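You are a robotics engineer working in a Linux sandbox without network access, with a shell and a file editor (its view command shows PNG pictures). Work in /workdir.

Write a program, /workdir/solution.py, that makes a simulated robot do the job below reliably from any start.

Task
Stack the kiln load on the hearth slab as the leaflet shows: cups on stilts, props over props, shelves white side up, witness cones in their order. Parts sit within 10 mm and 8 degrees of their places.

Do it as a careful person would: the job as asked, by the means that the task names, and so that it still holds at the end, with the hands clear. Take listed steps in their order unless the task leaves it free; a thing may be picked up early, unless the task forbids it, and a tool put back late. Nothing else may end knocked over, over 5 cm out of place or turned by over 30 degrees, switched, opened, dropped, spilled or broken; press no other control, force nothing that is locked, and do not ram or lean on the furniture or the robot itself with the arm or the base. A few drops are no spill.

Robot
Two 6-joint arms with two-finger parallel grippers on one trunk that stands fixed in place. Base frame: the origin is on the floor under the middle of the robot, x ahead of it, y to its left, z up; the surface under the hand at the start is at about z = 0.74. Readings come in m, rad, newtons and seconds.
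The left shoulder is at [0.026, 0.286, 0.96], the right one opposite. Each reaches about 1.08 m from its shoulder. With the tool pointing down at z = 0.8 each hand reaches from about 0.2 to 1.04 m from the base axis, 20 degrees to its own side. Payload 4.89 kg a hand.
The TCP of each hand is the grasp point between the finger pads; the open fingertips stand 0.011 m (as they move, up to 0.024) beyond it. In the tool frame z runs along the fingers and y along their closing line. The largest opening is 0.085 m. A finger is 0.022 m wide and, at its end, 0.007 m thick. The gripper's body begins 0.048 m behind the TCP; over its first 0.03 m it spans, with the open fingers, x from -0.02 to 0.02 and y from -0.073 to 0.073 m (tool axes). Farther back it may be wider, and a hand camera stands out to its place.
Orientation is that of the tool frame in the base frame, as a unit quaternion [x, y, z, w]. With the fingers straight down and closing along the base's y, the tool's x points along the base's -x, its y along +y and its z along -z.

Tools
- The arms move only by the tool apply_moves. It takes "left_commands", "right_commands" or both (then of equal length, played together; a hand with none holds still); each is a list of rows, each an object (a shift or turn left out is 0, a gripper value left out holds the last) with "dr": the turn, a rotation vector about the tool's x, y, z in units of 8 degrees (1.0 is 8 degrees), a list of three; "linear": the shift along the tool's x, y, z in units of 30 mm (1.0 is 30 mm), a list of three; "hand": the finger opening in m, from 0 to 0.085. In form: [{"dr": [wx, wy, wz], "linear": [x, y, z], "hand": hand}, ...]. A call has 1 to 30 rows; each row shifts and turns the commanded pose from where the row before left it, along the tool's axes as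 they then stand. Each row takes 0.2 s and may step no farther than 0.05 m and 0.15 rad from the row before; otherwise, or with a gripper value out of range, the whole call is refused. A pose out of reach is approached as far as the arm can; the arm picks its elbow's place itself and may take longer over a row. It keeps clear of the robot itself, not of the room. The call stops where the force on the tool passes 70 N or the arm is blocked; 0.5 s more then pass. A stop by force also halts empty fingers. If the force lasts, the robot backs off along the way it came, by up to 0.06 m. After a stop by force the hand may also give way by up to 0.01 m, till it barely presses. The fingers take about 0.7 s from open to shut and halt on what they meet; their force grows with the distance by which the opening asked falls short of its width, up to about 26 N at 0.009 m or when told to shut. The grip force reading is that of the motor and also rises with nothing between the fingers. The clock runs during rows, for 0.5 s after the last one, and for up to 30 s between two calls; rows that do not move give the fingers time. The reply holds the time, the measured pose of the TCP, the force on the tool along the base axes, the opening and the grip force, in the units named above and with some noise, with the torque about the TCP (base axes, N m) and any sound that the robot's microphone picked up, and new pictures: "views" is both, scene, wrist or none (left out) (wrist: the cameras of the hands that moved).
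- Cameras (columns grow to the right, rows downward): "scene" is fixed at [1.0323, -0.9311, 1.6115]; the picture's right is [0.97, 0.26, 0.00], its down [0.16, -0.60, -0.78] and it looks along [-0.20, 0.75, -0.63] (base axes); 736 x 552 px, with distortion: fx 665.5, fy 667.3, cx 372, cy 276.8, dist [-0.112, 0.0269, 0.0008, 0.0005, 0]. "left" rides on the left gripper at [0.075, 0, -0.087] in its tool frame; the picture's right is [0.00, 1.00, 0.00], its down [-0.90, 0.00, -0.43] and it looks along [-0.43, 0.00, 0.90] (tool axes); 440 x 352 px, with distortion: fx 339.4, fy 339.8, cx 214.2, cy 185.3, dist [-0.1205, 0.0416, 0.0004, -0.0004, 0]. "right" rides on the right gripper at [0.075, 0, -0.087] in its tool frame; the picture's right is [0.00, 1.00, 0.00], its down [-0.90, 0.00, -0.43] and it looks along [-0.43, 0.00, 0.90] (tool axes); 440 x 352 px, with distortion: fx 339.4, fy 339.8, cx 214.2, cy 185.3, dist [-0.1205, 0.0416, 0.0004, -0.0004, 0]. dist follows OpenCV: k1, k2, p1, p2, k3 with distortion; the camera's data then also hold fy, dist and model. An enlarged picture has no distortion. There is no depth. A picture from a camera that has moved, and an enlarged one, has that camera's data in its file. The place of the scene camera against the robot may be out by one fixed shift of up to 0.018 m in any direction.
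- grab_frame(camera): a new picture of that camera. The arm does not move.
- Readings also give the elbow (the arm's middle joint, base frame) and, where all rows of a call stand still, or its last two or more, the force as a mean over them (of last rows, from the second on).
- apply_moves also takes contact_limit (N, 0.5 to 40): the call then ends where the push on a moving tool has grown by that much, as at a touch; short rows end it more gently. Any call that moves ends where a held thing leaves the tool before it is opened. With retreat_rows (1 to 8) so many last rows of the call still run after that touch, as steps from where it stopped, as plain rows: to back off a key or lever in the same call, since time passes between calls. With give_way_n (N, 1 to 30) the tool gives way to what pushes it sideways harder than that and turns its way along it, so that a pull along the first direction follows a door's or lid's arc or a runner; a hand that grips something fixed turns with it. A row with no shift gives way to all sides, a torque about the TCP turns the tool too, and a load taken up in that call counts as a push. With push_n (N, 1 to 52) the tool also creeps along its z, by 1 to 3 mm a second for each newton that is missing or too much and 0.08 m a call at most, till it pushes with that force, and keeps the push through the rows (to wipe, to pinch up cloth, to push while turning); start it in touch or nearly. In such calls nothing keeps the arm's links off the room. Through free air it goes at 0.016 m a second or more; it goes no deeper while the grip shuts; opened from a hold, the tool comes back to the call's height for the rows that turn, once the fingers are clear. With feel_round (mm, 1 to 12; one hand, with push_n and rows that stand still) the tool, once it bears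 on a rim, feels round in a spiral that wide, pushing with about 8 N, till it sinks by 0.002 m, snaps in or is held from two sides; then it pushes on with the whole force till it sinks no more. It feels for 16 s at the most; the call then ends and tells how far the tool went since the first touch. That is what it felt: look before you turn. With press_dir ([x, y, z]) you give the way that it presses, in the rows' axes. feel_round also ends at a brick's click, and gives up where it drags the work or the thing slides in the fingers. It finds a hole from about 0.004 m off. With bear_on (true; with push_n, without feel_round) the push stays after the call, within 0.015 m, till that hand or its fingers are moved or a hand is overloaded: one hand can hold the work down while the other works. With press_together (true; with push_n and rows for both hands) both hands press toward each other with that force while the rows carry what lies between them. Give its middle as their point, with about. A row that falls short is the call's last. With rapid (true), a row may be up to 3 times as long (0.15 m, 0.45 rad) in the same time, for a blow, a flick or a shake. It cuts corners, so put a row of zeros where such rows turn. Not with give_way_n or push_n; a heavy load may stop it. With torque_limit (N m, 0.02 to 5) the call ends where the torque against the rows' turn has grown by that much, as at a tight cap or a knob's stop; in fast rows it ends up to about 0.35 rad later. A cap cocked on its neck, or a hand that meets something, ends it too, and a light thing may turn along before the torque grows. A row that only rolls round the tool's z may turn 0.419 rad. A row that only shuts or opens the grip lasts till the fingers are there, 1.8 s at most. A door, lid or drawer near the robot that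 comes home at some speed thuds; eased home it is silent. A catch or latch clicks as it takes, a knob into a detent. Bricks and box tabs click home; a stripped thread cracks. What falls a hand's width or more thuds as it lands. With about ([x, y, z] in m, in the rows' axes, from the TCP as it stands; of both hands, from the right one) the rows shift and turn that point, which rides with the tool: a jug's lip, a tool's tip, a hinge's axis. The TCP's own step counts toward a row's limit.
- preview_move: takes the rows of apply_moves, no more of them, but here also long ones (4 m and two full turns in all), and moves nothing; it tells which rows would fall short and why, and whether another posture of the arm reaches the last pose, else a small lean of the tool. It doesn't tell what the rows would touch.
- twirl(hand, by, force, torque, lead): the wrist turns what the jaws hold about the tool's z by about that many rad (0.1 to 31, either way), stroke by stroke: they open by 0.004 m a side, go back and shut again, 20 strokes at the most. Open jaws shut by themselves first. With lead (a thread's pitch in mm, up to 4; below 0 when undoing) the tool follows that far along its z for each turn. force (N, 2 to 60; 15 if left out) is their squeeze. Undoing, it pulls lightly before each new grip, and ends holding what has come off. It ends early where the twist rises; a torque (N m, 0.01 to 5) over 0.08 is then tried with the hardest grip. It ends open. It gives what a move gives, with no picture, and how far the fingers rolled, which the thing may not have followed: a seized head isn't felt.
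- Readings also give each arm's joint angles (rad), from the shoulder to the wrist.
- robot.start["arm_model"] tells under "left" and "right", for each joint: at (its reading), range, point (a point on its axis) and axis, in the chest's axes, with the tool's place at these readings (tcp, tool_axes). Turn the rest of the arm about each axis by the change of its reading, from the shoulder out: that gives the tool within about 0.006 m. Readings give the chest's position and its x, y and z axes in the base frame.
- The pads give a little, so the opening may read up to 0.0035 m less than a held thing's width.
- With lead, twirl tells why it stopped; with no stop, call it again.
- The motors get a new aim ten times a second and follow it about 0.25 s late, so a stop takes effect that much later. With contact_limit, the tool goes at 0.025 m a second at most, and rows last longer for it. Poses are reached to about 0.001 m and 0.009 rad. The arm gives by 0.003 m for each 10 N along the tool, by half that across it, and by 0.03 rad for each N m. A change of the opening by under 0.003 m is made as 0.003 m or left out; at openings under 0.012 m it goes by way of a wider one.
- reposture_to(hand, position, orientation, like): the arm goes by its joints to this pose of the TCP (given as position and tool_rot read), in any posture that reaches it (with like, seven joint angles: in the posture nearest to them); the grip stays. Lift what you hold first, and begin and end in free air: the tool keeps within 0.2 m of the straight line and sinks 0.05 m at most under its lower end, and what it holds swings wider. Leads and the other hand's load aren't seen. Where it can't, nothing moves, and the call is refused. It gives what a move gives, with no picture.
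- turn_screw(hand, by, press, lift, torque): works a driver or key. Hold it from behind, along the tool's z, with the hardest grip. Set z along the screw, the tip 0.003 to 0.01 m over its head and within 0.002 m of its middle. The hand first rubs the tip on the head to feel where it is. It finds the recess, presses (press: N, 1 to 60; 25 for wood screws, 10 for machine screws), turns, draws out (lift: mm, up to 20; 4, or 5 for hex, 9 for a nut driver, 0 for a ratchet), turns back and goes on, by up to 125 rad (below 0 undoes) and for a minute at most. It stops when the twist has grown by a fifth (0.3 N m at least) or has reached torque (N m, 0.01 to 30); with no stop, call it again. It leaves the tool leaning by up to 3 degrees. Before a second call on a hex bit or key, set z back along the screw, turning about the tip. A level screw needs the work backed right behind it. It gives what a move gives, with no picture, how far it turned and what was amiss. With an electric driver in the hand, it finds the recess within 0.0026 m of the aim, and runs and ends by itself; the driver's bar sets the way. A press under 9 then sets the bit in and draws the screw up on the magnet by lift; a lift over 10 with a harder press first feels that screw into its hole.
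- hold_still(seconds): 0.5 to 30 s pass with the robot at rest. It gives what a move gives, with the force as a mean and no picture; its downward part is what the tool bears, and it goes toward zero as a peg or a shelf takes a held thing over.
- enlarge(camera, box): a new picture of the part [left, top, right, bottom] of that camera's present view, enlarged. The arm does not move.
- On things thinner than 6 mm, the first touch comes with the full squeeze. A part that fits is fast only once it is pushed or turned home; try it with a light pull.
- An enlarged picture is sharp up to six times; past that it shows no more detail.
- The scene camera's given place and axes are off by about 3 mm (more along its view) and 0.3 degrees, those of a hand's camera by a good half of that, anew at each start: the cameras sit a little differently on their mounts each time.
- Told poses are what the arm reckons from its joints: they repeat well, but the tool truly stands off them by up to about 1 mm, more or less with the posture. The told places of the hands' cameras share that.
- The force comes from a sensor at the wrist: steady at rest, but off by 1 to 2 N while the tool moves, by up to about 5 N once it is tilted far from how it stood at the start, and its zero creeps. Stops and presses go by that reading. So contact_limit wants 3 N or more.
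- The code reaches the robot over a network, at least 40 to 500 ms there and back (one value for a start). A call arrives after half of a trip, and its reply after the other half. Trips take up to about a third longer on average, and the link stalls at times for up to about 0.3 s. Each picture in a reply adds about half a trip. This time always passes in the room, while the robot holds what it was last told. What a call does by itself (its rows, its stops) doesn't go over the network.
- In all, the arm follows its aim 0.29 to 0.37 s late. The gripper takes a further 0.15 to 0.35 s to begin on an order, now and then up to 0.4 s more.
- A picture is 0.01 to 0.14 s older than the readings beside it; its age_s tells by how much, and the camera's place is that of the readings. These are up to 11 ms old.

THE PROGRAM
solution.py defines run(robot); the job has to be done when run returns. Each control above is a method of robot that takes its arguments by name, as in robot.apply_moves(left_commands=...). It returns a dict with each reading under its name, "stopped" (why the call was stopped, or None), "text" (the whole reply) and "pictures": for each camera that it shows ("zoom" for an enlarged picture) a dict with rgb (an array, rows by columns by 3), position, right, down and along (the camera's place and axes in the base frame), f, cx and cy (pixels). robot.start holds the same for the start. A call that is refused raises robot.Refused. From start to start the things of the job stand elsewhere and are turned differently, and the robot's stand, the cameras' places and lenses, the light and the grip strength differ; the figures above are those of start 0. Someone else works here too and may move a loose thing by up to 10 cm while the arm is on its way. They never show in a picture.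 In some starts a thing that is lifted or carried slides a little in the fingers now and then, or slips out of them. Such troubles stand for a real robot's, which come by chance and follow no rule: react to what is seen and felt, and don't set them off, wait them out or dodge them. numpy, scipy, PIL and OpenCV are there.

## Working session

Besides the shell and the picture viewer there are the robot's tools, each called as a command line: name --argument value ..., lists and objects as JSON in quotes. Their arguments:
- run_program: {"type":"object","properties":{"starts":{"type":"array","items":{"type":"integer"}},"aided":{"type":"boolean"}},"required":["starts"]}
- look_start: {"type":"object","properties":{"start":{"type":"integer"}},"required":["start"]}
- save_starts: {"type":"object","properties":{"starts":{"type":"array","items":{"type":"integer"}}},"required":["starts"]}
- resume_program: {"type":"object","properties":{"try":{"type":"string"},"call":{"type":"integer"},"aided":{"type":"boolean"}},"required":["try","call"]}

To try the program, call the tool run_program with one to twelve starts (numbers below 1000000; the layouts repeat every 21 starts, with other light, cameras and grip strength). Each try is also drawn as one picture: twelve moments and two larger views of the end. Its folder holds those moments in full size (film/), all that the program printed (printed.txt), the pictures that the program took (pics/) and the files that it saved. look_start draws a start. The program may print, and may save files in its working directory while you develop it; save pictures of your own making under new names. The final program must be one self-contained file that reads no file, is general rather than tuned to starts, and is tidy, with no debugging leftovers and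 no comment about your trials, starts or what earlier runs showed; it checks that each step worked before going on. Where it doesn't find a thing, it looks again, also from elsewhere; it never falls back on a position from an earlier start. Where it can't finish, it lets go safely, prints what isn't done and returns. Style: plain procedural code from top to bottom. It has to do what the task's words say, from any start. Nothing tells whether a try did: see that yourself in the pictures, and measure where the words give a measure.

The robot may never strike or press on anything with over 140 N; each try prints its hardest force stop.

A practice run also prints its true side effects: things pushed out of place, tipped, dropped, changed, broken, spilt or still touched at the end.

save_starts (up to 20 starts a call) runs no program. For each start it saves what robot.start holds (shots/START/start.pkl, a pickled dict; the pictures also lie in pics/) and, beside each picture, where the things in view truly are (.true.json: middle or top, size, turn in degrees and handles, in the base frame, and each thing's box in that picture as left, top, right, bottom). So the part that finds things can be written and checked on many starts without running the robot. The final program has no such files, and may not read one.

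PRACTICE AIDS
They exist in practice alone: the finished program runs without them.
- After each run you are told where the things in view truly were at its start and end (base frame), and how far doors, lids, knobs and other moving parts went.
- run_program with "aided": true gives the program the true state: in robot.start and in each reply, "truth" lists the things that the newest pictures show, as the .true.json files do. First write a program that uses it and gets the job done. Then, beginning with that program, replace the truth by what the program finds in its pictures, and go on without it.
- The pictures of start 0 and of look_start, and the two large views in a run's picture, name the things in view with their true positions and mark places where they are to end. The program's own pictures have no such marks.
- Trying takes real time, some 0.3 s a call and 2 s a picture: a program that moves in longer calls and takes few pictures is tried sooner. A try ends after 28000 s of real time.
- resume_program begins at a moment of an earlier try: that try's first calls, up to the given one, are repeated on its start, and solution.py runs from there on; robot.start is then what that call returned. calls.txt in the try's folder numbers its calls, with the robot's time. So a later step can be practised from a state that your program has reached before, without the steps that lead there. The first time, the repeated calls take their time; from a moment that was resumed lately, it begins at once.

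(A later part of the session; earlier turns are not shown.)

```bash
cd /workdir && cat src/f_look.py
```

```text
# ---------------------------------------------------------------- getting about

# The arm's joints on either side of the wrist's stretched-out posture, with the fingers level and inward.
CROSSING = {'right': np.array([0.0, 0.45, 1.5, 1.95 - np.pi / 2, 0.3, np.pi / 2]),
            'left': np.array([0.35, 0.45, 1.5, 1.95 - np.pi / 2, 0.3, np.pi / 2])}


def checked(reply):
    if reply['stopped']:
        raise RuntimeError('a move was stopped: %s' % reply['stopped'])
    return reply


def arrived(reply, hand, p, R):
    """Makes sure that a move ended at its aim. An aim that the arm fell short of is shunned from then on."""
    checked(reply)
    for waited in (False, True):
        if np.linalg.norm(pose(hand)[0] - p) < 0.005 and np.abs(pose(hand)[1] - R).max() < 0.06:
            return
        if not waited:
            checked(send(hand, [{}] * 4))
    state['shunned'][hand].append((p, R))
    raise RuntimeError('the %s arm fell short' % hand)


def hand_balls(hand, width=0.0):
    """Balls that cover a hand, opened at least this wide, and what it holds, with room for that to slide down."""
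    balls = [gripper_balls(max(width, opening(hand)))]
    if hand in state['held']:
        name, p, R = state['held'][hand]
        slide = form_of(name)['height'] - GRIPS[kind(name)][1] - 0.012
        balls += [held_balls(name, p - down * R[:, 2], R) for down in {0.0, max(slide, 0.0)}]
    return np.concatenate(balls)


def cross(hand):
    """Passes the stretched-out posture of the wrist, which rows cannot."""
    q = CROSSING[hand] * [1, 1, 1, 1, np.sign(joints(hand)[4]), np.sign(joints(hand)[5])]
    travel(hand, q)
    q[4] = -q[4]
    p, R = forward(hand, q)[:2]
    checked(noted(state['robot'].reposture_to(hand=hand, position=list(p), like=list(np.insert(q, 2, 0)),
                                              orientation=list(Rotation.from_matrix(R).as_quat()))))


def travel(hand, q, width=None, **options):
    """Takes an arm to these joint angles by a free way, and sets its opening to the width."""
    if q[4] * joints(hand)[4] < 0:
        cross(hand)
    way = find_way(hand, joints(hand), q, hand_balls(hand, width or 0.0), obstacles(hand))
    if way is None:
        raise RuntimeError('the %s arm has no free way' % hand)
    reply = follow(hand, way, 0.7 if hand in state['held'] else 1.0, width, **options)
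    arrived(reply, hand, *forward(hand, q)[:2])


def shift_to(hand, p, R=None, step=0.01, **options):
    R = pose(hand)[1] if R is None else R
    arrived(straight(hand, p, R, step, **options), hand, p, R)


def backed_off(hand, stance, direction, least, width=0.0):
    """Joint angles at least that far from a stance, and as far as it takes to be well clear of everything."""
    p, R, flipped = stance
    q, ok = inverse(hand, p + np.arange(least, 0.115, 0.01)[:, None] * direction, R, flipped)
    q = q[:max(1, np.argmin(np.r_[ok, False]))]
    return q[np.argmax(np.minimum(arm_gap(hand, q, hand_balls(hand, width), obstacles(hand)), 0.018))]


def back_off(hand, direction, least, **options):
    q = backed_off(hand, (*pose(hand), joints(hand)[4] < 0), direction, least)
    shift_to(hand, forward(hand, q)[0], **options)


def leave_shelving():
    """Swings the left arm inward from its shoulder, so that its wrist can pass the shelving's corner."""
    travel('left', np.r_[TUCKED[0], joints('left')[1:]])


def park(hand):
    if np.abs(joints(hand) - TUCKED).max() > 0.05:
        travel(hand, TUCKED)


# ---------------------------------------------------------------- looking

# What the first pictures look at (bench frame), from how far, how steeply, and toward which heading.
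SURVEY = [((0.85, 0.42, 0.74), 0.48, 65, 30), ((0.89, 0.66, 0.83), 0.42, 50, 45), ((0.8, 0.66, 0.83), 0.42, 60, 15),
          ((0.55, 0.78, 0.87), 0.58, 42, 45), ((0.56, 0.66, 0.74), 0.42, 70, 45), ((0.29, 0.69, 0.74), 0.45, 65, 60),
          ((0.3, 0.45, 0.74), 0.48, 70, 45), ((0.55, 0.4, 0.74), 0.48, 70, 45)]
# Where small and large things may stand while their places are not known.
LOW_ZONE = solid(BENCH @ [0.6, 0.53, 0.76], BENCH, [0.48, 0.41, 0.06])
HIGH_ZONES = [solid(BENCH @ [0.62, 0.82, 0.88], BENCH, [0.3, 0.12, 0.16]),
              solid(BENCH @ [0.85, 0.62, 0.82], BENCH, [0.15, 0.2, 0.1])]


def picture_of(hand):
    """The view of a hand's camera, from the last reply if that has one."""
    if hand not in state['reply'].get('pictures', {}):
        state['reply'] = dict(state['reply'], pictures=state['robot'].grab_frame(camera=hand)['pictures'])
    return prepared(state['reply']['pictures'][hand], hand)


def enlarged(hand, points):
    """A new, enlarged picture of the part of a hand's view that shows these points."""
    lens = state['lens'][hand]
    pixels = project(lens, carried(*lens['tool'], carried(*inverted(*pose(hand)), points))) - BORDER
    half = FRAME / 2 * np.clip(((1.1 * np.ptp(pixels, axis=0) + 24) / FRAME).max(), 0.17, 0.99)
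    middle = np.clip((pixels.min(0) + pixels.max(0)) / 2, half, FRAME - half)
    reply = state['robot'].enlarge(camera=hand, box=[int(v) for v in np.r_[middle - half, middle + half]])
    return prepared(reply['pictures']['zoom'], hand)


def viewpoints(hand, target, away, slope, bearing, but=()):
    """Joint angles from which the hand's camera sees the target, about that steeply and toward that heading."""
    yaw, tilt = (a.ravel() for a in np.meshgrid(np.radians(np.arange(0, 360, 15)), np.radians(np.arange(-50, 41, 5))))
    R = pointing(yaw, tilt)
    sight = R @ about(1, 0.08 - CAMERA_LEAN) @ UP
    q, ok = inverse(hand, target - away * sight - R @ CAMERA_PLACE, R)
    ok &= (q[:, 2] > 0.35) & ~hidden(target, target - away * sight, thing_bodies(but))
    wanted = about(2, np.radians(bearing)) @ about(1, np.radians(90 + slope)) @ UP
    cost = 3 * np.linalg.norm(sight - wanted, axis=1) + 0.5 * np.abs(wrap(yaw - np.radians(bearing)))
    bodies = obstacles(hand)
    for k in np.argsort(cost):
        if ok[k] and arm_gap(hand, q[k], gripper_balls(WIDEST), bodies) > 0.03:
            yield q[k]


def view(hand, target, away, slope, bearing, but=KINDS):
    """Takes the hand's camera to where it sees the target. Gives a list of that one picture, or an empty one."""
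    if joints(hand)[4] < 0:
        cross(hand)
    for farther in (0.0, 0.06, 0.12):
        for q in islice(viewpoints(hand, target, away + farther, slope, bearing, but), 6):
            if find_way(hand, joints(hand), q, gripper_balls(WIDEST), obstacles(hand)):
                travel(hand, q, WIDEST, views='wrist')
                return [picture_of(hand)]
    return []


def survey(round_):
    """Pictures from all over the table, from other places in each round."""
    side, pictures = (0, 1, -1)[round_ % 3], []
    park('left')
    for target, away, slope, bearing in SURVEY:
        target = BENCH @ np.add(target, [0.05 * side, 0.04 * side, 0])
        pictures += view('right', target, away, slope, bearing + 25 * side)
    return pictures


def unseen():
    return [name for name in KINDS if name not in state['places'] and name not in held_names()]


def held_names():
    return [name for name, *_ in state['held'].values()]


def get_to_know():
    """Finds the things on the table and how the cameras sit. Till then the arms keep high above it."""
    state['unknown'], pictures = [LOW_ZONE] + HIGH_ZONES, []
    for round_ in range(3):
        pictures += survey(round_)
        find_fixtures(pictures)
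        if all(name in state['places'] for name in ('slab', 'leaflet', 'rack')):
            break
    else:
        raise RuntimeError('the slab, the leaflet or the rack was not found')
    state['unknown'] = [LOW_ZONE]
    for hand in HANDS[::-1]:
        park(other(hand))
        middle = state['places']['slab'][0] + 0.03 * UP
        close = [picture for bearing in (20, 110, 200, -70) for picture in view(hand, middle, 0.3, 65, bearing)]
        state['places']['slab'] = calibrate(hand, close)
    for picture in pictures:
        remount(picture)
    refit_fixtures(pictures)
    pictures += close
    for round_ in (1, 2, 3):
        find_parts(pictures)
        if not unseen() or round_ == 3:
            break
        pictures += survey(round_)
    map_table(pictures)
    state['unknown'] = []


def unsafe_zones():
    """Where a part may stand or lie while its place is not known."""
    slab = state['places'].get('slab') or state['lost']['slab']
    return [LOW_ZONE, solid(slab[0] + 0.1 * UP, slab[1], [0.11, 0.11, 0.11])] if unseen() else []


def take_stock():
    """Checks the things round the last lost part, or else round the load. Then looks for all that are missing,
    from other sides and at last all over the table."""
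    pictures = []
    for round_ in range(4):
        state['unknown'] = unsafe_zones()
        park('left')
        traces = [state['lost'][name][0] for name in unseen() if name in state['lost']]
        spot = traces[-1] if traces else state['places']['slab'][0]
        on_load = 'slab' in state['places'] and np.linalg.norm((spot - state['places']['slab'][0])[:2]) < 0.12
        target = np.r_[spot[:2], TABLE + (0.07 if on_load else 0.01)]
        if round_ < 2:
            new = [picture for bearing in ((45, -25, 115), (170, 80, 10, -80))[round_]
                   for picture in view('right', target, 0.38 - 0.06 * round_, 58 + 8 * round_, bearing)]
        else:
            new = survey(round_ + 1)
        if not new:
            continue
        pictures = pictures[:7] + new
        check_places(new)
        find_fixtures(pictures)
        for picture in new if 'slab' in state['places'] else []:
            tone_down_slab(picture)
        for name in set(SHELVES) & set(unseen()):
            find_shelf(name, pictures)
        find_parts(pictures, True, 0.57 - 0.04 * round_)
        print('   looked', round_, unseen())  #D
        if not unseen():
            break
    state['unknown'] = unsafe_zones()
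```

```bash
cd /workdir && cat src/e_plan.py src/c_world.py
```

```text
# ---------------------------------------------------------------- planning

# The leaflet's steps in their order: each part's place on the slab (the slab's frame, from its underside).
LOAD = {
    'first stilt': (*STILT_SPOTS[0], 0.03), 'second stilt': (*STILT_SPOTS[1], 0.03),
    'blue cup': (*STILT_SPOTS[0], 0.043), 'green cup': (*STILT_SPOTS[1], 0.043),
    'first tall prop': (*PROP_SPOTS[0], 0.03), 'second tall prop': (*PROP_SPOTS[1], 0.03),
    'third tall prop': (*PROP_SPOTS[2], 0.03),
    'first shelf': (0, 0, 0.095), 'holder': (0, -0.0115, 0.104),
    'yellow cone': (-0.027, -0.0115, 0.107), 'pink cone': (0, -0.0115, 0.107), 'purple cone': (0.027, -0.0115, 0.107),
    'first short prop': (*PROP_SPOTS[0], 0.104), 'second short prop': (*PROP_SPOTS[1], 0.104),
    'third short prop': (*PROP_SPOTS[2], 0.104),
    'second shelf': (0, 0, 0.154), 'dish': (0, -0.01, 0.163),
}
# Parts that go by where another part truly stands.
SEATS = {'blue cup': 'first stilt', 'green cup': 'second stilt',
         'yellow cone': 'holder', 'pink cone': 'holder', 'purple cone': 'holder'}
# How each kind is held: its width, the heights of the fingers' lowest corner and of their contact,
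# how far the grip is told to shut past the width, and the degrees between the turns that suit it.
GRIPS = {
    'stilt': (0.034, 0.0025, 0.006, 0.009, 10), 'cup': (0.0494, 0.014, 0.031, 0.006, 10),
    'tall prop': (0.026, 0.028, 0.046, 0.01, 10), 'short prop': (0.026, 0.015, 0.033, 0.01, 10),
    'holder': (0.027, 0.003, 0.007, 0.01, 180), 'cone': (0.0145, 0.005, 0.008, 0.0105, 10),
    'dish': (0.0584, 0.005, 0.019, 0.007, 10), 'shelf': (0.009, 0, 0, 0.009, 90),
}
HIGHER = {'tall prop': [0.017], 'short prop': [0.012], 'cup': [0.012], 'cone': [0.007]}
LEEWAY = {'shelf': 0.006, 'holder': 0.006, 'dish': 0.006}
SPARE = 0.014
AWKWARD = 4.0
TUCKED = np.array([0.3, -0.9, 2.0, 1.1, 1.57, 0.3])


def goal_of(name, places):
    seat = SEATS.get(name)
    if seat and in_place(seat, places):
        return joined(*places[seat], np.subtract(LOAD[name], LOAD[seat]), np.eye(3))
    return joined(*places['slab'], LOAD[name], np.eye(3))


def built_over(name, places):
    """Whether a later part stands on this shelf, or a later shelf lies over this part."""
    later = [part for part in list(LOAD)[list(LOAD).index(name) + 1:] if name in SHELVES or part in SHELVES]
    return any(places[part][0][2] > TABLE + 0.09 and upright(places[part][1]) for part in later if part in places)


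def in_place(name, places):
    """Whether a part is well in its place, or at least within the task's limits where it is built over."""
    if name not in places or 'slab' not in places:
        return False
    p, R = joined(*inverted(*goal_of(name, places)), *places[name])
    folds = form_of(name)['folds']
    twist = abs(wrap(heading(R[:, 0]), 2 * np.pi / folds)) if folds else 0.0
    off = np.linalg.norm(p) + (name == 'holder') * 0.015 * twist
    leeway, degrees = (0.009, 7.5) if built_over(name, places) else (LEEWAY.get(kind(name), 0.004), 6)
    return off < leeway and R[2, 2] > 0.997 and twist < np.radians(degrees)


def seated_in(name, places):
    return [part for part, seat in SEATS.items() if seat == name and part in places and np.linalg.norm(
        joined(*places[seat], np.subtract(LOAD[part], LOAD[seat]), np.eye(3))[0] - places[part][0]) < 0.006]


def to_do():
    return [name for name in LOAD if not in_place(name, state['places'])]


def grip_width(name, R):
    """How wide a thing is between the fingers, where the tool has these axes in its frame."""
    return form_of(name)['height'] if np.abs(R[..., 2, 1]).max() > 0.9 else GRIPS[kind(name)][0]


def joined(p, R, q, S):
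    """The pose (q, S), given in the frame (p, R), in the base frame."""
    return p + np.einsum('...ij,...j->...i', R, q), R @ S


def inverted(p, R):
    return -R.T @ p, R.T


def lies_flat(name, place):
    return kind(name) == 'cone' and abs(place[1][2, 2]) < 0.3


def grasps(name, place, goal):
    """Tool poses in a thing's frame and what they cost, by kind of grasp and by turn round the thing.

    A cone turns in the fingers unless it is held square; one that lies flat can only be nipped by its lower edges.
    A thing in an awkward spot may have to be taken higher up. A prop that is to be laid down is held by its ends.
    """
    width, low, contact, _, step = GRIPS[kind(name)]
    turns = about(2, np.radians(np.arange(0, 360, step)))
    found = []
    if kind(name) == 'shelf':
        for aside, skew, depth, side in product(np.arange(-4, 5) * 0.012, np.radians(np.arange(-60, 61, 10)),
                                                (0.012, 0.005, -0.002), (-1, 1)):
            R = pointing(np.pi / 2 + skew, np.pi / 2) @ about(2, side * np.pi / 2)
            found.append(([aside, -0.08, width / 2] + min(depth, 0.04 - 0.02 * np.tan(abs(skew))) * R[:, 2], R,
                          (aside / 0.03) ** 2 + skew ** 2 + 50 * (0.012 - depth)))
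    elif not upright(goal[1]):
        length = form_of(name)['height']
        for aside, side, depth in product((0.0, -0.005, 0.005, -0.01, 0.01), (-1, 1), (0.005, 0.0)):
            R = pointing(0.0, np.pi / 2) @ about(2, side * np.pi / 2)
            tip = np.array([depth, aside, length / 2])
            found.append((tip - fingertip(length) * R[:, 2], R, 100 * (abs(aside) + 0.005 - depth)))
    elif lies_flat(name, place):
        for tilt in np.radians([35, -35, 45, -45, 55, -55, -65]):
            R, depth = pointing(0.0, tilt), 0.0038 - 0.011 * np.cos(tilt)
            tip = [np.sign(tilt) * depth, 0, 0.003 + 0.011 * np.sin(abs(tilt))]
            found.append((tip - fingertip(width) * R[:, 2], R, 0.0))
    else:
        awkward = place[0][2] > TABLE + 0.002 or not upright(place[1]) or goal[0][2] <= TABLE
        rises = [0.0] + (HIGHER.get(kind(name), []) if awkward else [])
        for rise, tilt in product(rises, np.radians([0, 12, -12, 24, -24, 35, -35, 45, -45, 55, -55, -65, -75, -82])):
            R, height = pointing(0.0, tilt), low + rise + 0.011 * np.sin(abs(tilt))
            past = np.clip((contact - height) * np.tan(abs(tilt)), min(0.008, 0.013 * abs(tilt)), 0.014)
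            for depth, risk in [(past, 0.0), (0.003, 1.0)][:1 + (abs(tilt) > 0.7)]:
                found.append(([np.sign(tilt) * depth, 0, height] - fingertip(width) * R[:, 2], R,
                              0.8 * tilt ** 2 + risk + 100 * rise))
    p, R, cost = (np.array(column) for column in zip(*found))
    p, R = joined(0, turns, p[:, None], R[:, None])
    cost = cost[:, None] + np.zeros(len(turns))
    if kind(name) == 'cone':
        reach = turns[..., 1] @ ring(CONE_FOOT, 0, 3).T
        p += (reach.max(1) + reach.min(1))[:, None] / 2 * turns[..., 1]
        skew = np.ptp(reach, axis=1) - 1.5 * CONE_FOOT
        cost += np.where(is_socket(name, goal) & (skew > 0.0001), np.inf, 300 * skew)
    if lies_flat(name, place):
        cost[:, np.abs((place[1] @ turns)[:, 2, 1]) > 0.09] = np.inf
    return p, R, cost


def held_balls(name, p, R):
    """Small balls all through a thing that has this pose in the tool frame."""
    body = body_of(name, np.zeros(3), np.eye(3))
    points = np.array(list(product(*(np.linspace(-h, h, int(h / 0.01) + 2) for h in body['half']))))
    if body['round']:
        points[:, :2] /= np.maximum(1, np.hypot(*points[:, :2].T) / body['half'][0])[:, None]
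    return np.c_[carried(p, R, points + body['centre']), np.full(len(points), 0.001)]


def strain(q):
    """What it costs to pass through joint angles near those at which the arm moves badly."""
    near = np.stack([0.6 - q[..., 2], 0.55 - np.abs(q[..., 4]), np.abs(q[..., 5]) - 2.6, np.abs(q[..., 4]) - 2.5])
    return 6 * (np.maximum(near, 0) ** 2).max(-1).sum(0)


def surroundings(hand, name, places):
    """The bodies round a thing that a hand is to move, and which of them are small parts not yet in their places."""
    along = seated_in(name, places) if name == 'holder' and name in places else []
    bodies = room() + other_arm(hand, TUCKED) + state['clutter'] + thing_bodies([name] + along, places)
    loose = [part for part in LOAD if part not in SHELVES and not in_place(part, places)]
    return bodies, np.array([body.get('name') in loose for body in bodies])


def is_socket(name, goal):
    return kind(name) == 'cone' and goal[0][2] > TABLE + 0.05


def stances(hand, name, place, grasp, bodies, loose, clearance, in_socket=False):
    """For grasps of a thing at a place: the tool's poses, whether its wrist is flipped, what it costs to come along
    the fingers and to leave upward, and which of the bodies are in the way. Only loose things may be."""
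    flipped = kind(name) == 'shelf' and place[1][2, 2] > 0.7
    p, R = joined(*place, *grasp)
    lift = (0.008 if lies_flat(name, place) else 0.004) * UP
    shifts = [lift, lift - 0.03 * R[..., 2], -0.07 * R[..., 2], 0.025 * UP, 0.05 * UP]
    q, ok = inverse(hand, np.stack([p + in_socket * 0.006 * UP + shift for shift in shifts], -2),
                    R[..., None, :, :], flipped)
    ok = ok.all(-1)
    least = np.zeros(ok.shape + (len(bodies),))
    if ok.any():
        tool = gripper_balls(grip_width(name, grasp[1]) + SPARE)
        least[ok] = gaps(*arm_balls(hand, q[ok], tool), bodies, 0.02).min(-2)
    cost = strain(q) + 2 * ((1 - np.maximum(least, clearance) / 0.02) ** 2).sum(-1)
    cost += in_socket * 6 * (0.15 - R[..., 2, 0]) ** 2
    for at, axes in state['shunned'][hand]:
        cost += 4 * (np.linalg.norm(p - at, axis=-1) < 0.13) * (np.linalg.norm(R - axes, axis=(-1, -2)) < 0.5)
    if kind(name) == 'shelf':
        cost += (np.sum(np.cross(p + 0.008 * R[..., 2] - place[0], UP) * R[..., 1], -1) / 0.02) ** 2
    blocked = least < clearance
    cost = np.where(ok & ~(blocked & ~loose).any(-1), cost + 3 * blocked.sum(-1), np.inf)
    return p, R, flipped, cost, blocked


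def best_plan(name, goal, places, hand_there=None):
    """The cheapest way to take a thing from its place to the goal, by either hand or by one that is already there.

    A plan names the loose things that would have to be moved out of its way.
    """
    at, axes = places[name]
    p, R, cost = grasps(name, places[name], goal)
    ends = [(at, axes)] + ([turned_over(name, at, axes)] if 'prop' in name and not upright(axes) else [])
    turns = p.shape[1]
    period = max(1, turns // (form_of(name)['folds'] or turns))
    alike = (np.arange(turns)[:, None] - np.arange(turns)) % period == 0
    best, clearance = {'cost': np.inf, 'blockers': []}, 0.003 if hand_there else 0.005
    for hand, place in product([hand_there] if hand_there else HANDS, ends):
        extra = 0.8 * (hand == 'left')
        if best['cost'] < extra:
            continue
        bodies, loose = surroundings(hand, name, places)
        loose &= not hand_there
        tool, axes, flipped, taking, hits = stances(hand, name, place, (p, R), bodies, loose, clearance)
        leaving, more_hits = stances(hand, name, goal, (p, R), bodies, loose, clearance, is_socket(name, goal))[3:]
        if hand_there:
            taking += 0.5 * np.linalg.norm(axes - pose(hand)[1], axis=(-1, -2))
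        total = np.where(alike, extra + (cost + taking)[:, :, None] + leaving[:, None], np.inf)
        k, i, j = np.unravel_index(total.argmin(), total.shape)
        if total[k, i, j] < best['cost']:
            filled = held_balls(name, *goal)
            in_the_way = hits[k, i] | more_hits[k, j] | loose & (gaps(filled[:, :3], filled[:, 3], bodies) < 0.002)
            best = {'cost': total[k, i, j], 'name': name, 'goal': goal, 'hand': hand, 'grasp': (p[k, i], R[k, i]),
                    'stance': (tool[k, i], axes[k, i], flipped), 'back': -axes[k, i, :, 2],
                    'width': grip_width(name, R) + SPARE,
                    'blockers': [bodies[n]['name'] for n in np.flatnonzero(in_the_way)]}
    return best


def cramped_plan(name, earlier=None):
    """A plan to draw a round thing out of a cramped corner, found by trial or by improving on an earlier one.

    The trials vary the fingers' heading and tilt, how high and how far in their tips are, and the heading and tilt
    of the way in. The thing may stand off the middle till the fingers shut.
    """
    (width, lowest), place = GRIPS[kind(name)][:2], state['places'][name]
    low = np.array([0.0, -1.4, lowest + 0.011, 0.002, -0.55, -0.4])
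    high = np.array([1.6, 1.4, max(form_of(name)['height'] - 0.013, low[2]), 0.012, 0.55, 0.0])
    best = {'cost': np.inf, 'blockers': []}
    for hand, flipped, aside in [earlier['how']] if earlier else product(HANDS, (False, True), (0.0, 0.009)):
        bodies, loose = surroundings(hand, name, state['places'])
        spread = width + 0.01 + 2 * aside
        x = earlier['trial'][None] if earlier else chance.uniform(low, high, (2500, len(low)))
        for scatter in (0.1, 0.1, 0.07, 0.05, 0.03, 0.02, 0.02, 0.01, 0.005, 0.0)[5 * bool(earlier):]:
            R = pointing(x[:, 0] + np.pi * (x[:, 1] < 0), x[:, 1])
            ahead, left = np.moveaxis(about(2, x[:, 0]), -1, 0)[:2]
            p = place[0] + x[:, 2:3] * UP + x[:, 3:4] * ahead - fingertip(width) * R[..., 2]
            back = -pointing(x[:, 0] + x[:, 4], np.abs(x[:, 1]) + x[:, 5])[..., 2]
            way = [d * back for d in (0, 0.01, 0.02, 0.04, 0.07, 0.11)] + [d * back + 0.006 * UP for d in (0, 0.055)]
            q, ok = inverse(hand, np.stack(way, 1) + (p + aside * left)[:, None], R[:, None], flipped)
            ok = ok.all(1)
            if not ok.any():
                break
            least = np.zeros((len(x), len(bodies) + 1))
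            balls = arm_balls(hand, q[ok], gripper_balls(spread))
            least[ok] = gaps(*balls, bodies + [body_of(name, *place)], 0.02).min(1)
            nearness = np.where(least > 0, np.exp(-np.abs(least) / 0.005), 1 - least / 0.005)
            firm = np.where(loose, np.minimum(nearness[:, :-1], 0.3), nearness[:, :-1])
            cost = np.where(ok, strain(q) + 4 * firm[:, 1:].sum(1) + nearness[:, 0] + nearness[:, -1] ** 2
                            + 60 * (0.012 - x[:, 3] + aside) + 0.7 * flipped, np.inf)
            order = np.argsort(cost)[:10]
            k = order[0]
            if cost[k] < best['cost'] and least[k, :-1][~loose].min() > -0.001:
                best = {'cost': cost[k], 'name': name, 'goal': None, 'hand': hand, 'back': back[k], 'width': spread,
                        'grasp': joined(*inverted(*place), p[k], R[k]),
                        'stance': (p[k] + aside * left[k], R[k], flipped), 'how': (hand, flipped, aside), 'trial': x[k],
                        'blockers': [bodies[n]['name'] for n in np.flatnonzero(loose & (least[k, :-1] < 0.006))]}
                best['gaps'] = {str((bodies + [{'name': 'self'}])[n].get('name', n)): round(float(1000 * least[k, n]), 1) for n in np.flatnonzero(least[k] < 0.015)}  #D
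            x = np.repeat(x[order], 16, 0)
            x[1:] = np.clip(x[1:] + chance.normal(0, scatter, x[1:].shape) * (high - low), low, high)
    return best


def free_spots(away_from):
    """Spots on the table with room round them, clear of the shelves' way to the slab and of that point."""
    spots = np.array(list(product(np.arange(0.26, 0.9, 0.02), np.arange(0.18, 0.56, 0.02), [TABLE]))) @ BENCH.T
    room_round = np.min([distance(body, spots + 0.008 * UP) for body in state['clutter'] + thing_bodies()], 0)
    far = np.linalg.norm((spots - away_from)[:, :2], axis=1)
    cost = (far - 40 * np.minimum(room_round, 0.09)
            + 10 * np.maximum(0.42 - np.linalg.norm(spots - state['places']['slab'][0], axis=1), 0))
    cost[(far < 0.06) | (room_round < 0.05)] = np.inf
    while np.isfinite(cost.min()):
        spot = spots[cost.argmin()]
        cost[np.linalg.norm(spots - spot, axis=1) < 0.07] = np.inf
        yield spot


def rests(name, spot, lying):
    """Poses for a thing at a spot on the table: standing, and for a prop that is lying, lying too."""
    form = form_of(name)
    turns = about(2, np.radians({0: [0], 3: [0, 40, 80]}.get(form['folds'], [0, 90, 180, 270])))
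    laid = about(2, np.radians([15, 75, 135])) @ ON_EDGE if lying and 'prop' in name else []
    return [(spot, R) for R in turns] + [(spot + form['radius'] * UP - form['height'] / 2 * R[:, 2], R) for R in laid]


def plan_aside(name):
    """A plan that takes a thing to a place on the table from which it can go on well, with the cost of both."""
    places, best = state['places'], {'cost': np.inf, 'blockers': []}
    for rank, spot in enumerate(islice(free_spots(places[name][0]), 10)):
        for place in rests(name, spot, not upright(places[name][1])):
            plan = best_plan(name, place, places)
            if plan['cost'] < best['cost']:
                later = places_at_turn(name) | {name: place}
                plan['cost'] += best_plan(name, goal_of(name, later), later)['cost'] + 0.3 * rank
                best = min(best, plan, key=lambda option: option['cost'])
        if best['cost'] < AWKWARD + rank or rank == 2 and best['cost'] == np.inf:
            break
    if best['cost'] > AWKWARD + 1 and form_of(name)['height'] > 0.02 and upright(places[name][1]):
        return min(best, cramped_plan(name), key=lambda option: option['cost'])
    return best


def places_at_turn(name):
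    """Where things will be when it is this part's turn."""
    later = dict(state['places'])
    for earlier in list(LOAD)[:list(LOAD).index(name)]:
        if not in_place(earlier, later):
            later[earlier] = goal_of(earlier, later)
    return later


def next_plan(name):
    """The next move toward this step: the part to its place, or first that part or another to a handier one.

    Before a shelf goes on, parts that would be awkward to take beside it are moved too.
    """
    plan = None
    for part in to_do()[::-1] if name == SHELVES[0] else [name]:
        if part == name or part not in SHELVES:
            later = places_at_turn(part)
            plan = best_plan(part, goal_of(part, later), later)
            aside = plan_aside(part) if part not in SHELVES and plan['cost'] > AWKWARD else plan
            if aside['cost'] + 2 < plan['cost']:
                plan = aside
                break
    for _ in range(3):
        if plan['blockers']:
            plan = plan_aside(plan['blockers'][0])
    if plan['blockers'] or not np.isfinite(plan['cost']):
        forget(name)
        raise RuntimeError('no hand can get at the ' + name)
    return plan


# ---------------------------------------------------------------- the room and the things in it

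BENCH = about(2, -np.pi / 4)
LEAFLET_LEAN = about(0, np.radians(62))
ON_EDGE = about(1, np.pi / 2)
# The shape and the colour of each thing.
KINDS = {
    'leaflet': ('leaflet', 'print'), 'slab': ('slab', 'cream'), 'rack': ('rack', 'tan'),
    'first shelf': ('shelf', None), 'second shelf': ('shelf', None),
    'first stilt': ('stilt', 'white'), 'second stilt': ('stilt', 'white'),
    'blue cup': ('cup', 'blue'), 'green cup': ('cup', 'green'),
    'holder': ('holder', 'terracotta'), 'dish': ('dish', 'terracotta'),
    'first tall prop': ('tall prop', 'tan'), 'second tall prop': ('tall prop', 'tan'),
    'third tall prop': ('tall prop', 'tan'),
    'first short prop': ('short prop', 'black'), 'second short prop': ('short prop', 'black'),
    'third short prop': ('short prop', 'black'),
    'yellow cone': ('cone', 'yellow'), 'pink cone': ('cone', 'pink'), 'purple cone': ('cone', 'purple'),
}


def kind(name):
    return KINDS[name][0]


def form_of(name):
    return SHAPES[kind(name)]


def on_table(points):
    """Which points lie over the part of the table that this job takes up."""
    local = points[..., :2] @ BENCH[:2, :2]
    return (np.abs(local - [0.6, 0.53]) < [0.48, 0.41]).all(-1)


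def room():
    """The table, the wall, the shelving beside the left arm, and the robot's own trunk."""
    return [solid(BENCH @ [0.9, 0.53, TABLE - 0.1], BENCH, [0.78, 0.41, 0.1], margin=0.02),
            solid(BENCH @ [0.5, 1.06, 1.2], BENCH, [1.5, 0.1, 1.2]),
            solid(BENCH @ [state['table end'] - 0.6517, 0.801, 1.0], BENCH, [0.5, 0.2, 1.0], margin=0.012),
            solid([-0.09, 0, 1.1], np.eye(3), [0.035, 0.035, 0.45], True),
            solid([-0.05, 0, 1.65], np.eye(3), [0.12, 0.13, 0.15]),
            solid([0.0, 0, 0.7], np.eye(3), [0.17, 0.53, 0.1])]


def body_of(name, p, R):
    form = form_of(name)
    half = np.abs(form['corners']).max(0) * [1, 1, 0.5]
    if form['folds'] in (0, 3):
        half[:2] = form['radius']
    if kind(name) == 'stilt':
        half[2] += 0.002
    return dict(solid(p + R[:, 2] * half[2], R, half, form['folds'] in (0, 3), 0.02), name=name)


def thing_bodies(but=(), places=None):
    places = state['places'] if places is None else places
    return [body_of(name, *place) for name, place in places.items() if name not in but]


def screens(name):
    """The bodies that may hide a part of this thing."""
    held = [body_of(part, *joined(*pose(hand), *grip)) for hand, (part, *grip) in state['held'].items()]
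    return thing_bodies([name]) + held


def obstacles(hand):
    return room() + other_arm(hand) + state['clutter'] + state['unknown'] + thing_bodies()
```

```bash
cd /workdir && cat src/d_find.py
```

```text
# ---------------------------------------------------------------- finding the things

RESTING = np.array([0.01, 0.01, 0.0, 0.0, 0.0, 0.3])
ANYHOW = np.array([0.01, 0.01, 0.01, 0.3, 0.3, 0.3])
SHELF_AT_REST = np.array([0.004, 0.004, 0.002, 0.02, 0.02, 0.04])
IN_RACK = np.array([0.005, 0.02, 0.001, 0.002, 0.02, 0.03])
# How much its colour has to stand out, and how much a partly hidden thing is doubted.
NEW, FALLEN, KNOWN = (0.7, 0.3), (0.5, 0.1), (0.25, 0.001)
SHELVES = ('first shelf', 'second shelf')
HOLLOWS = {'holder': ('cone',), 'rack': ('shelf',), 'cup': ('cone',), 'dish': ('cone', 'short prop')}


def upright(R):
    return R[2, 2] > 0.99


def fits_into(name, host):
    return kind(name) in HOLLOWS.get(kind(host), ())


def turned_over(name, p, R, axis=0, angle=np.pi):
    """A thing's pose, turned about one of its own axes through its middle."""
    half, turned = form_of(name)['height'] / 2, R @ about(axis, angle)
    return p + half * (R - turned)[:, 2], turned


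def turned_by_pins(p, R, pictures):
    """A stilt's axes, turned so that its pins lie on the dark spots."""
    turns = R @ about(2, np.radians(np.arange(-60, 60, 2)))
    near = np.concatenate([PINS + offset for offset in ring(0.0008, 0, 4)])
    light = sum(sampled(picture['tones'], project(picture, carried(p, turns, near)))[..., 0].mean(1) * picture['f']
                for picture in pictures)
    return turns[light.argmin()]


def settled(name, p, R, pictures, bodies, play, every_turn=False, wariness=NEW):
    """The fit of a resting thing near that pose: its place, its axes, how sure it is and how much of it shows."""
    form, colour = form_of(name), KINDS[name][1]
    turns = {'slab': (0, 90, 180, 270), 'holder': (0, 180), 'cone': (0, 20, 40, 60, -40, -20)}.get(kind(name), (0,))
    slack = RESTING * [1, 1, 1, 1, 1, form['folds'] > 0 and kind(name) != 'stilt' or not upright(R)]
    fits = [fit(form, colour, p, R @ about(2, np.radians(turn)), pictures, slack, bodies, play)
            for turn in (turns if every_turn else turns[:1])]
    p, R, quality, visible = max(fits, key=lambda found: found[2])
    if kind(name) == 'stilt':
        R = turned_by_pins(p, R, pictures)
    if colour:
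        contrast, doubt = wariness
        apart = [body for body in bodies if not fits_into(body['name'], name)]
        quality *= np.clip(support(form, colour, p[None], R[None], pictures, apart, doubt=doubt)[0] / contrast, 0, 1)
    return p, R, quality, visible


def sightings(name, pictures, bodies, play=0.004, **how):
    """Places where a thing like this one shows, the surest first."""
    found = []
    for p, R in search(form_of(name), KINDS[name][1], pictures, bodies, **how):
        p, R, quality, _ = settled(name, p, R, pictures, bodies, play, every_turn=True)
        found.append((quality, p, R))
    return sorted(found, key=lambda sighting: -sighting[0])


def white_side_out(p, R, pictures, bodies):
    """A shelf's pose, turned over if need be so that its z leaves the white face."""
    patch = np.array([[x, y, 0] for x in (-0.06, -0.03, 0, 0.03, 0.06) for y in (-0.06, -0.03, 0, 0.03, 0.06)])
    over = turned_over(SHELVES[0], p, R)
    vote = 0.0
    for picture in pictures:
        for sign, (origin, axes) in ((1, (p, R)), (-1, over)):
            points = carried(origin, axes, patch)
            pixels = project(picture, points)
            facing = np.maximum(unit(points - picture['eye']) @ axes[:, 2] - 0.08, 0)
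            shown = sampled(picture['free'], pixels) * ~hidden(picture['eye'], points, bodies)
            vote += sign * np.sum(facing * shown * np.sign(sampled(shades(picture, 'white')[1], pixels) - 0.33))
    return (p, R) if vote >= 0 else over


def fit_shelves(places, pictures, play):
    """Fits the shelves that stand in the rack, and puts the rack under them. Gives the worse fit's quality."""
    R, qualities = places['rack'][1], []
    for name in SHELVES:
        *places[name], quality, _ = fit(SHAPES['shelf'], None, *places[name], pictures, IN_RACK,
                                        thing_bodies([name], places), play, R)
        qualities.append(quality)
    middle = np.mean([body_of(name, *places[name])['centre'] for name in SHELVES], axis=0)
    places['rack'] = (np.r_[middle[:2], TABLE], R)
    return min(qualities)


def find_shelves(pictures):
    places = state['places']
    for p, R in search(SHAPES['rack'], 'tan', pictures, thing_bodies(), most=3):
        if R[:, 0] @ (places['slab'][0] - p) > 0:
            R = R @ about(2, np.pi)
        trial = dict(places, rack=(p, R))
        trial.update({name: (p + R @ (slot - [0.0045, 0, 0]), R @ ON_EDGE) for name, slot in zip(SHELVES, RACK_SLOTS)})
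        fit_shelves(trial, pictures, 0.014)
        if fit_shelves(trial, pictures, 0.005) > 0.5:
            places['rack'] = trial['rack']
            for name in SHELVES:
                places[name] = white_side_out(*trial[name], pictures, thing_bodies([name], trial))
            return


def find_fixtures(pictures):
    """Looks in the pictures for the slab, the leaflet and the rack with the shelves, as far as they are not known."""
    places = state['places']
    large = {'slab': {'most': 2, 'play': 0.006},
             'leaflet': {'most': 2, 'play': 0.015, 'lean': LEAFLET_LEAN, 'turns': (-1.4, -0.2)}}
    for _ in range(3):
        for name in [name for name in large if name not in places]:
            for score, p, R in sightings(name, pictures, thing_bodies(), **large[name])[:1]:
                if score > 0.4:
                    places[name] = settled(name, p, R, pictures, thing_bodies(), 0.005)[:2]
        if 'rack' not in places and 'slab' in places:
            find_shelves(pictures)


def refit_fixtures(pictures):
    places = state['places']
    places['leaflet'] = settled('leaflet', *places['leaflet'], pictures, thing_bodies(['leaflet']), 0.005)[:2]
    fit_shelves(places, pictures, 0.005)


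def levels_near(z):
    """The heights at which things stand on the table or in the load, the nearest first."""
    return sorted({TABLE} | {TABLE + place[2] for place in LOAD.values()}, key=lambda level: abs(level - z))


def at_rest(name, p, R):
    """A measured pose, made level and put on the table or the load where it nearly is so."""
    form = form_of(name)
    if 'prop' in name and R[2, 2] < 0:
        p, R = turned_over(name, p, R)
    if abs(R[2, 2]) > 0.99:
        level = about(2, heading(R[:, 0])) @ about(0, np.pi * (R[2, 2] < 0))
        p, R = p + form['height'] / 2 * (R - level)[:, 2], level
    lowest = carried(p, R, form['corners'])[:, 2].min()
    rise = levels_near(lowest)[0] - lowest
    return p + (abs(rise) < 0.004 or lowest < TABLE) * rise * UP, R


def tone_down_slab(picture):
    """Takes the slab out of a picture's map of the tall props' colour, which is only a little richer than its own."""
    outline, saturation = np.zeros_like(picture['free']), shades(picture, 'tan')[1]
    paint(outline, picture, carried(*state['places']['slab'], SHAPES['slab']['corners']), 1)
    if np.sum(outline * picture['free']) > 200:
        richer = np.clip((saturation - np.median(saturation[outline * picture['free'] > 0]) - 0.04) / 0.06, 0, 1)
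        colour_map(picture, 'tan')[outline > 0] *= richer[outline > 0]


def fallen_sightings(name, pictures, bodies, most):
    """Places where a thing like this one shows, on any level and lying anyhow. Upright ones count for more."""
    form, colour = form_of(name), KINDS[name][1]
    turns = {'cone': [(axis, angle) for axis in (0, 2) for angle in (0, 0.35, 0.7, 1.05, -0.35, -0.7, np.pi)],
             'holder': [(0, k * np.pi / 2) for k in range(4)]}
    turns = turns.get(kind(name), [(0, k * np.pi / 2) for k in range(4)] + [(1, np.pi / 2), (1, -np.pi / 2)])
    found = []
    for guess in search_anyhow(form, colour, pictures, bodies, most):
        fits = [fit(form, colour, *turned_over(name, *guess, *turn), pictures, ANYHOW, bodies, 0.004) for turn in turns]
        p, R = at_rest(name, *max(fits, key=lambda option: option[2])[:2])
        foot = body_of(name, p, R)['centre'] - form['height'] / 2 * UP
        standing = [(np.r_[foot[:2], level], about(2, heading(R[:, 0]))) for level in levels_near(foot[2])[:2]]
        for p, R in [(p, R)] + standing:
            p, R, quality, _ = settled(name, p, R, pictures, bodies, 0.003, upright(R), FALLEN)
            found.append((quality - 0.08 - 0.05 * (not upright(R)), p, R))
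    return found


def has_room(name, p, R):
    """Whether a thing could be at that pose without being inside another. Some things have hollows for others."""
    middle = body_of(name, p, R)['centre']
    points = np.r_[middle + 0.6 * (carried(p, R, form_of(name)['rough']) - middle), [middle]]
    return all(distance(body, points).min() > 0 for body in thing_bodies([name])
               if not fits_into(name, body['name']) and not fits_into(body['name'], name))


def find_parts(pictures, fallen=False, sure=0.5):
    """Looks in the pictures for each small part whose place is not known: upright on the table, or fallen anyhow."""
    lost, found = [name for name in unseen() if name in LOAD and name not in SHELVES], []
    for look, name in {KINDS[name]: name for name in lost}.items():
        most = 3 + 2 * list(KINDS.values()).count(look)
        found += [(score, p, R, look) for score, p, R in sightings(name, pictures, thing_bodies(), most=most)]
        if fallen:
            found += [(score, p, R, look) for score, p, R in fallen_sightings(name, pictures, thing_bodies(), most)]
    for name in set(lost) & set(state['lost']):
        p, R = at_rest(name, *state['lost'][name])
        p, R, score, visible = settled(name, p, R, pictures, thing_bodies(), 0.003, wariness=KNOWN)
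        found += [(score - 0.1, p, R, KINDS[name])] * int(visible > 0.5)
    for score, p, R, look in sorted(found, key=lambda sighting: -sighting[0]):
        name = next((name for name in lost if KINDS[name] == look and name in unseen()), None)
        if name and score > sure and has_room(name, p, R):
            state['places'][name] = (p, R)
            if state['lost']: print('   found', name, '%.2f' % score, 1000 * body_of(name, p, R)['centre'], 'tilt %.0f' % np.degrees(np.arccos(0.99999 * R[2, 2])))  #D


def find_shelf(name, pictures):
    """Looks for a shelf in the rack, on the load, and under the place where it was last."""
    p, R = state['lost'][name]
    guesses = [(p - drop * UP, R) for drop in np.arange(0, 0.1, 0.02)] + [goal_of(name, state['places'])]
    guesses += [joined(*state['places']['rack'], slot - [0.0045, 0, 0], ON_EDGE) for slot in RACK_SLOTS]
    fits = []
    for p, R in guesses:
        for play in (0.012, 0.004):
            p, R, quality, visible = fit(form_of(name), None, p, R, pictures, ANYHOW, thing_bodies(['rack']), play)
        fits.append((quality * (visible > 0.3) * has_room(name, p, R), p, R))
    quality, p, R = max(fits, key=lambda option: option[0])
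    print('   shelf %.2f' % quality, 1000 * p)  #D
    if quality > 0.5:
        state['places'][name] = white_side_out(p, R, pictures, thing_bodies())


def measured(name, pictures, play=0.004):
    """The fit of a thing near its known place: its place, its axes, how sure it is and how much of it shows."""
    (p, R), bodies = state['places'][name], screens(name)
    if name in SHELVES:
        return fit(form_of(name), None, p, R, pictures, SHELF_AT_REST, bodies, play)
    there = settled(name, p, R, pictures, bodies, play, wariness=KNOWN)
    if there[2] > 0.65:
        return there
    beside = max((settled(name, p + offset, R, pictures, bodies, play, wariness=KNOWN) for offset in ring(0.007, 0, 6)),
                 key=lambda option: option[2])
    return beside if beside[2] > max(0.6, there[2] + 0.1) else there


def forget(name):
    state['lost'][name] = state['places'].pop(name)


def note_place(name, p, R):
    """Notes where a thing stands, and that what is seated in it has gone along."""
    places = state['places']
    for part in seated_in(name, places):
        places[part] = joined(p, R, *joined(*inverted(*places[name]), *places[part]))
    places[name] = (p, R)


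def check_places(pictures):
    """Forgets each thing that should show well in the pictures and does not, and notes those that have shifted."""
    for name in [name for name in ['slab', *LOAD] if name in state['places']]:
        p, R, quality, visible = measured(name, pictures)
        if visible > 0.4 and (quality < 0.55 or np.linalg.norm(p - state['places'][name][0]) > 0.003): print('   check', name, '%.2f %.2f' % (quality, visible), 1000 * (p - state['places'][name][0]))  #D
        if visible > 0.7 and quality < 0.35:
            forget(name)
        elif visible > 0.7 and quality > 0.6 and np.linalg.norm(p - state['places'][name][0]) > 0.005:
            note_place(name, p, R)


def map_table(pictures):
    """Finds the table's left end, and puts low boxes round whatever else lies on it."""
    step = 0.003
    grid = np.stack(np.meshgrid(np.arange(0.06, 1.07, step), np.arange(0.13, 0.9, step), [TABLE]), -1)[:, :, 0]
    points, bodies = grid @ BENCH.T, thing_bodies()
    views, bare = np.zeros(grid.shape[:2]), np.zeros(grid.shape[:2])
    for picture in pictures:
        pixels = project(picture, points)
        shown = (sampled(picture['free'], pixels) > 0) & ~hidden(picture['eye'], points + 0.004 * UP, bodies)
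        views += shown
        bare += shown * sampled(colour_map(picture, 'grey'), pixels)
    share = bare.sum(0) / (views.sum(0) + 1e-9)
    k = np.argmax(share > 0.5)
    state['table end'] = grid[0, k, 0] - step * (share[k] - 0.5) / (share[k] - share[k - 1])
    taken = (views > 0) & (bare < 0.25 * views) & (grid[..., 0] > state['table end'] + 0.006)
    for body in bodies:
        taken &= distance(body, points) > 0.008
    taken = cv2.morphologyEx(taken.astype(np.uint8), cv2.MORPH_OPEN, np.ones((3, 3), np.uint8))
    state['clutter'] = []
    for outline in cv2.findContours(taken, cv2.RETR_EXTERNAL, cv2.CHAIN_APPROX_SIMPLE)[0]:
        middle, size, angle = cv2.minAreaRect(outline)
        if size[0] * size[1] * step ** 2 > 0.00015:
            centre = BENCH @ np.r_[grid[0, 0, :2] + step * np.array(middle), TABLE + 0.009]
            half = np.r_[step * (np.array(size) + 1) / 2, 0.009]
            state['clutter'].append(solid(centre, BENCH @ about(2, np.radians(angle)), half, margin=0.02))


def calibrate(hand, pictures):
    """Finds how a hand's camera sits on its mount, from pictures of the slab that it took from all sides."""
    p, R = state['places']['slab']
    stiffness = 1 / np.array([0.01, 0.01, 0.05] + [0.002] * 3 + [0.003] * 3) ** 2
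    for blur in 0.006 * NARROWING:
        H, g = np.diag(stiffness), -stiffness * np.r_[0, 0, 0, state['mount'][hand]]
        p[2] = TABLE
        for picture in pictures:
            points, push, found, weight = edge_errors(SHAPES['slab'], 'cream', p, R, picture,
                                                      thing_bodies(['slab']), blur)[:4]
            tool = picture['tool'][1]
            J = np.c_[push[:, :2], np.cross(points - p, push)[:, 2],
                      -push @ tool, -np.cross(points - picture['eye'], push) @ tool]
            H, g = H + J.T @ (J * weight[:, None]), g + J.T @ (found * weight)
        step = np.linalg.solve(H, g)
        p, R = p + np.r_[step[:2], 0], about(2, step[2]) @ R
        state['mount'][hand] += step[3:]
        for picture in pictures:
            remount(picture)
    return p, R
```

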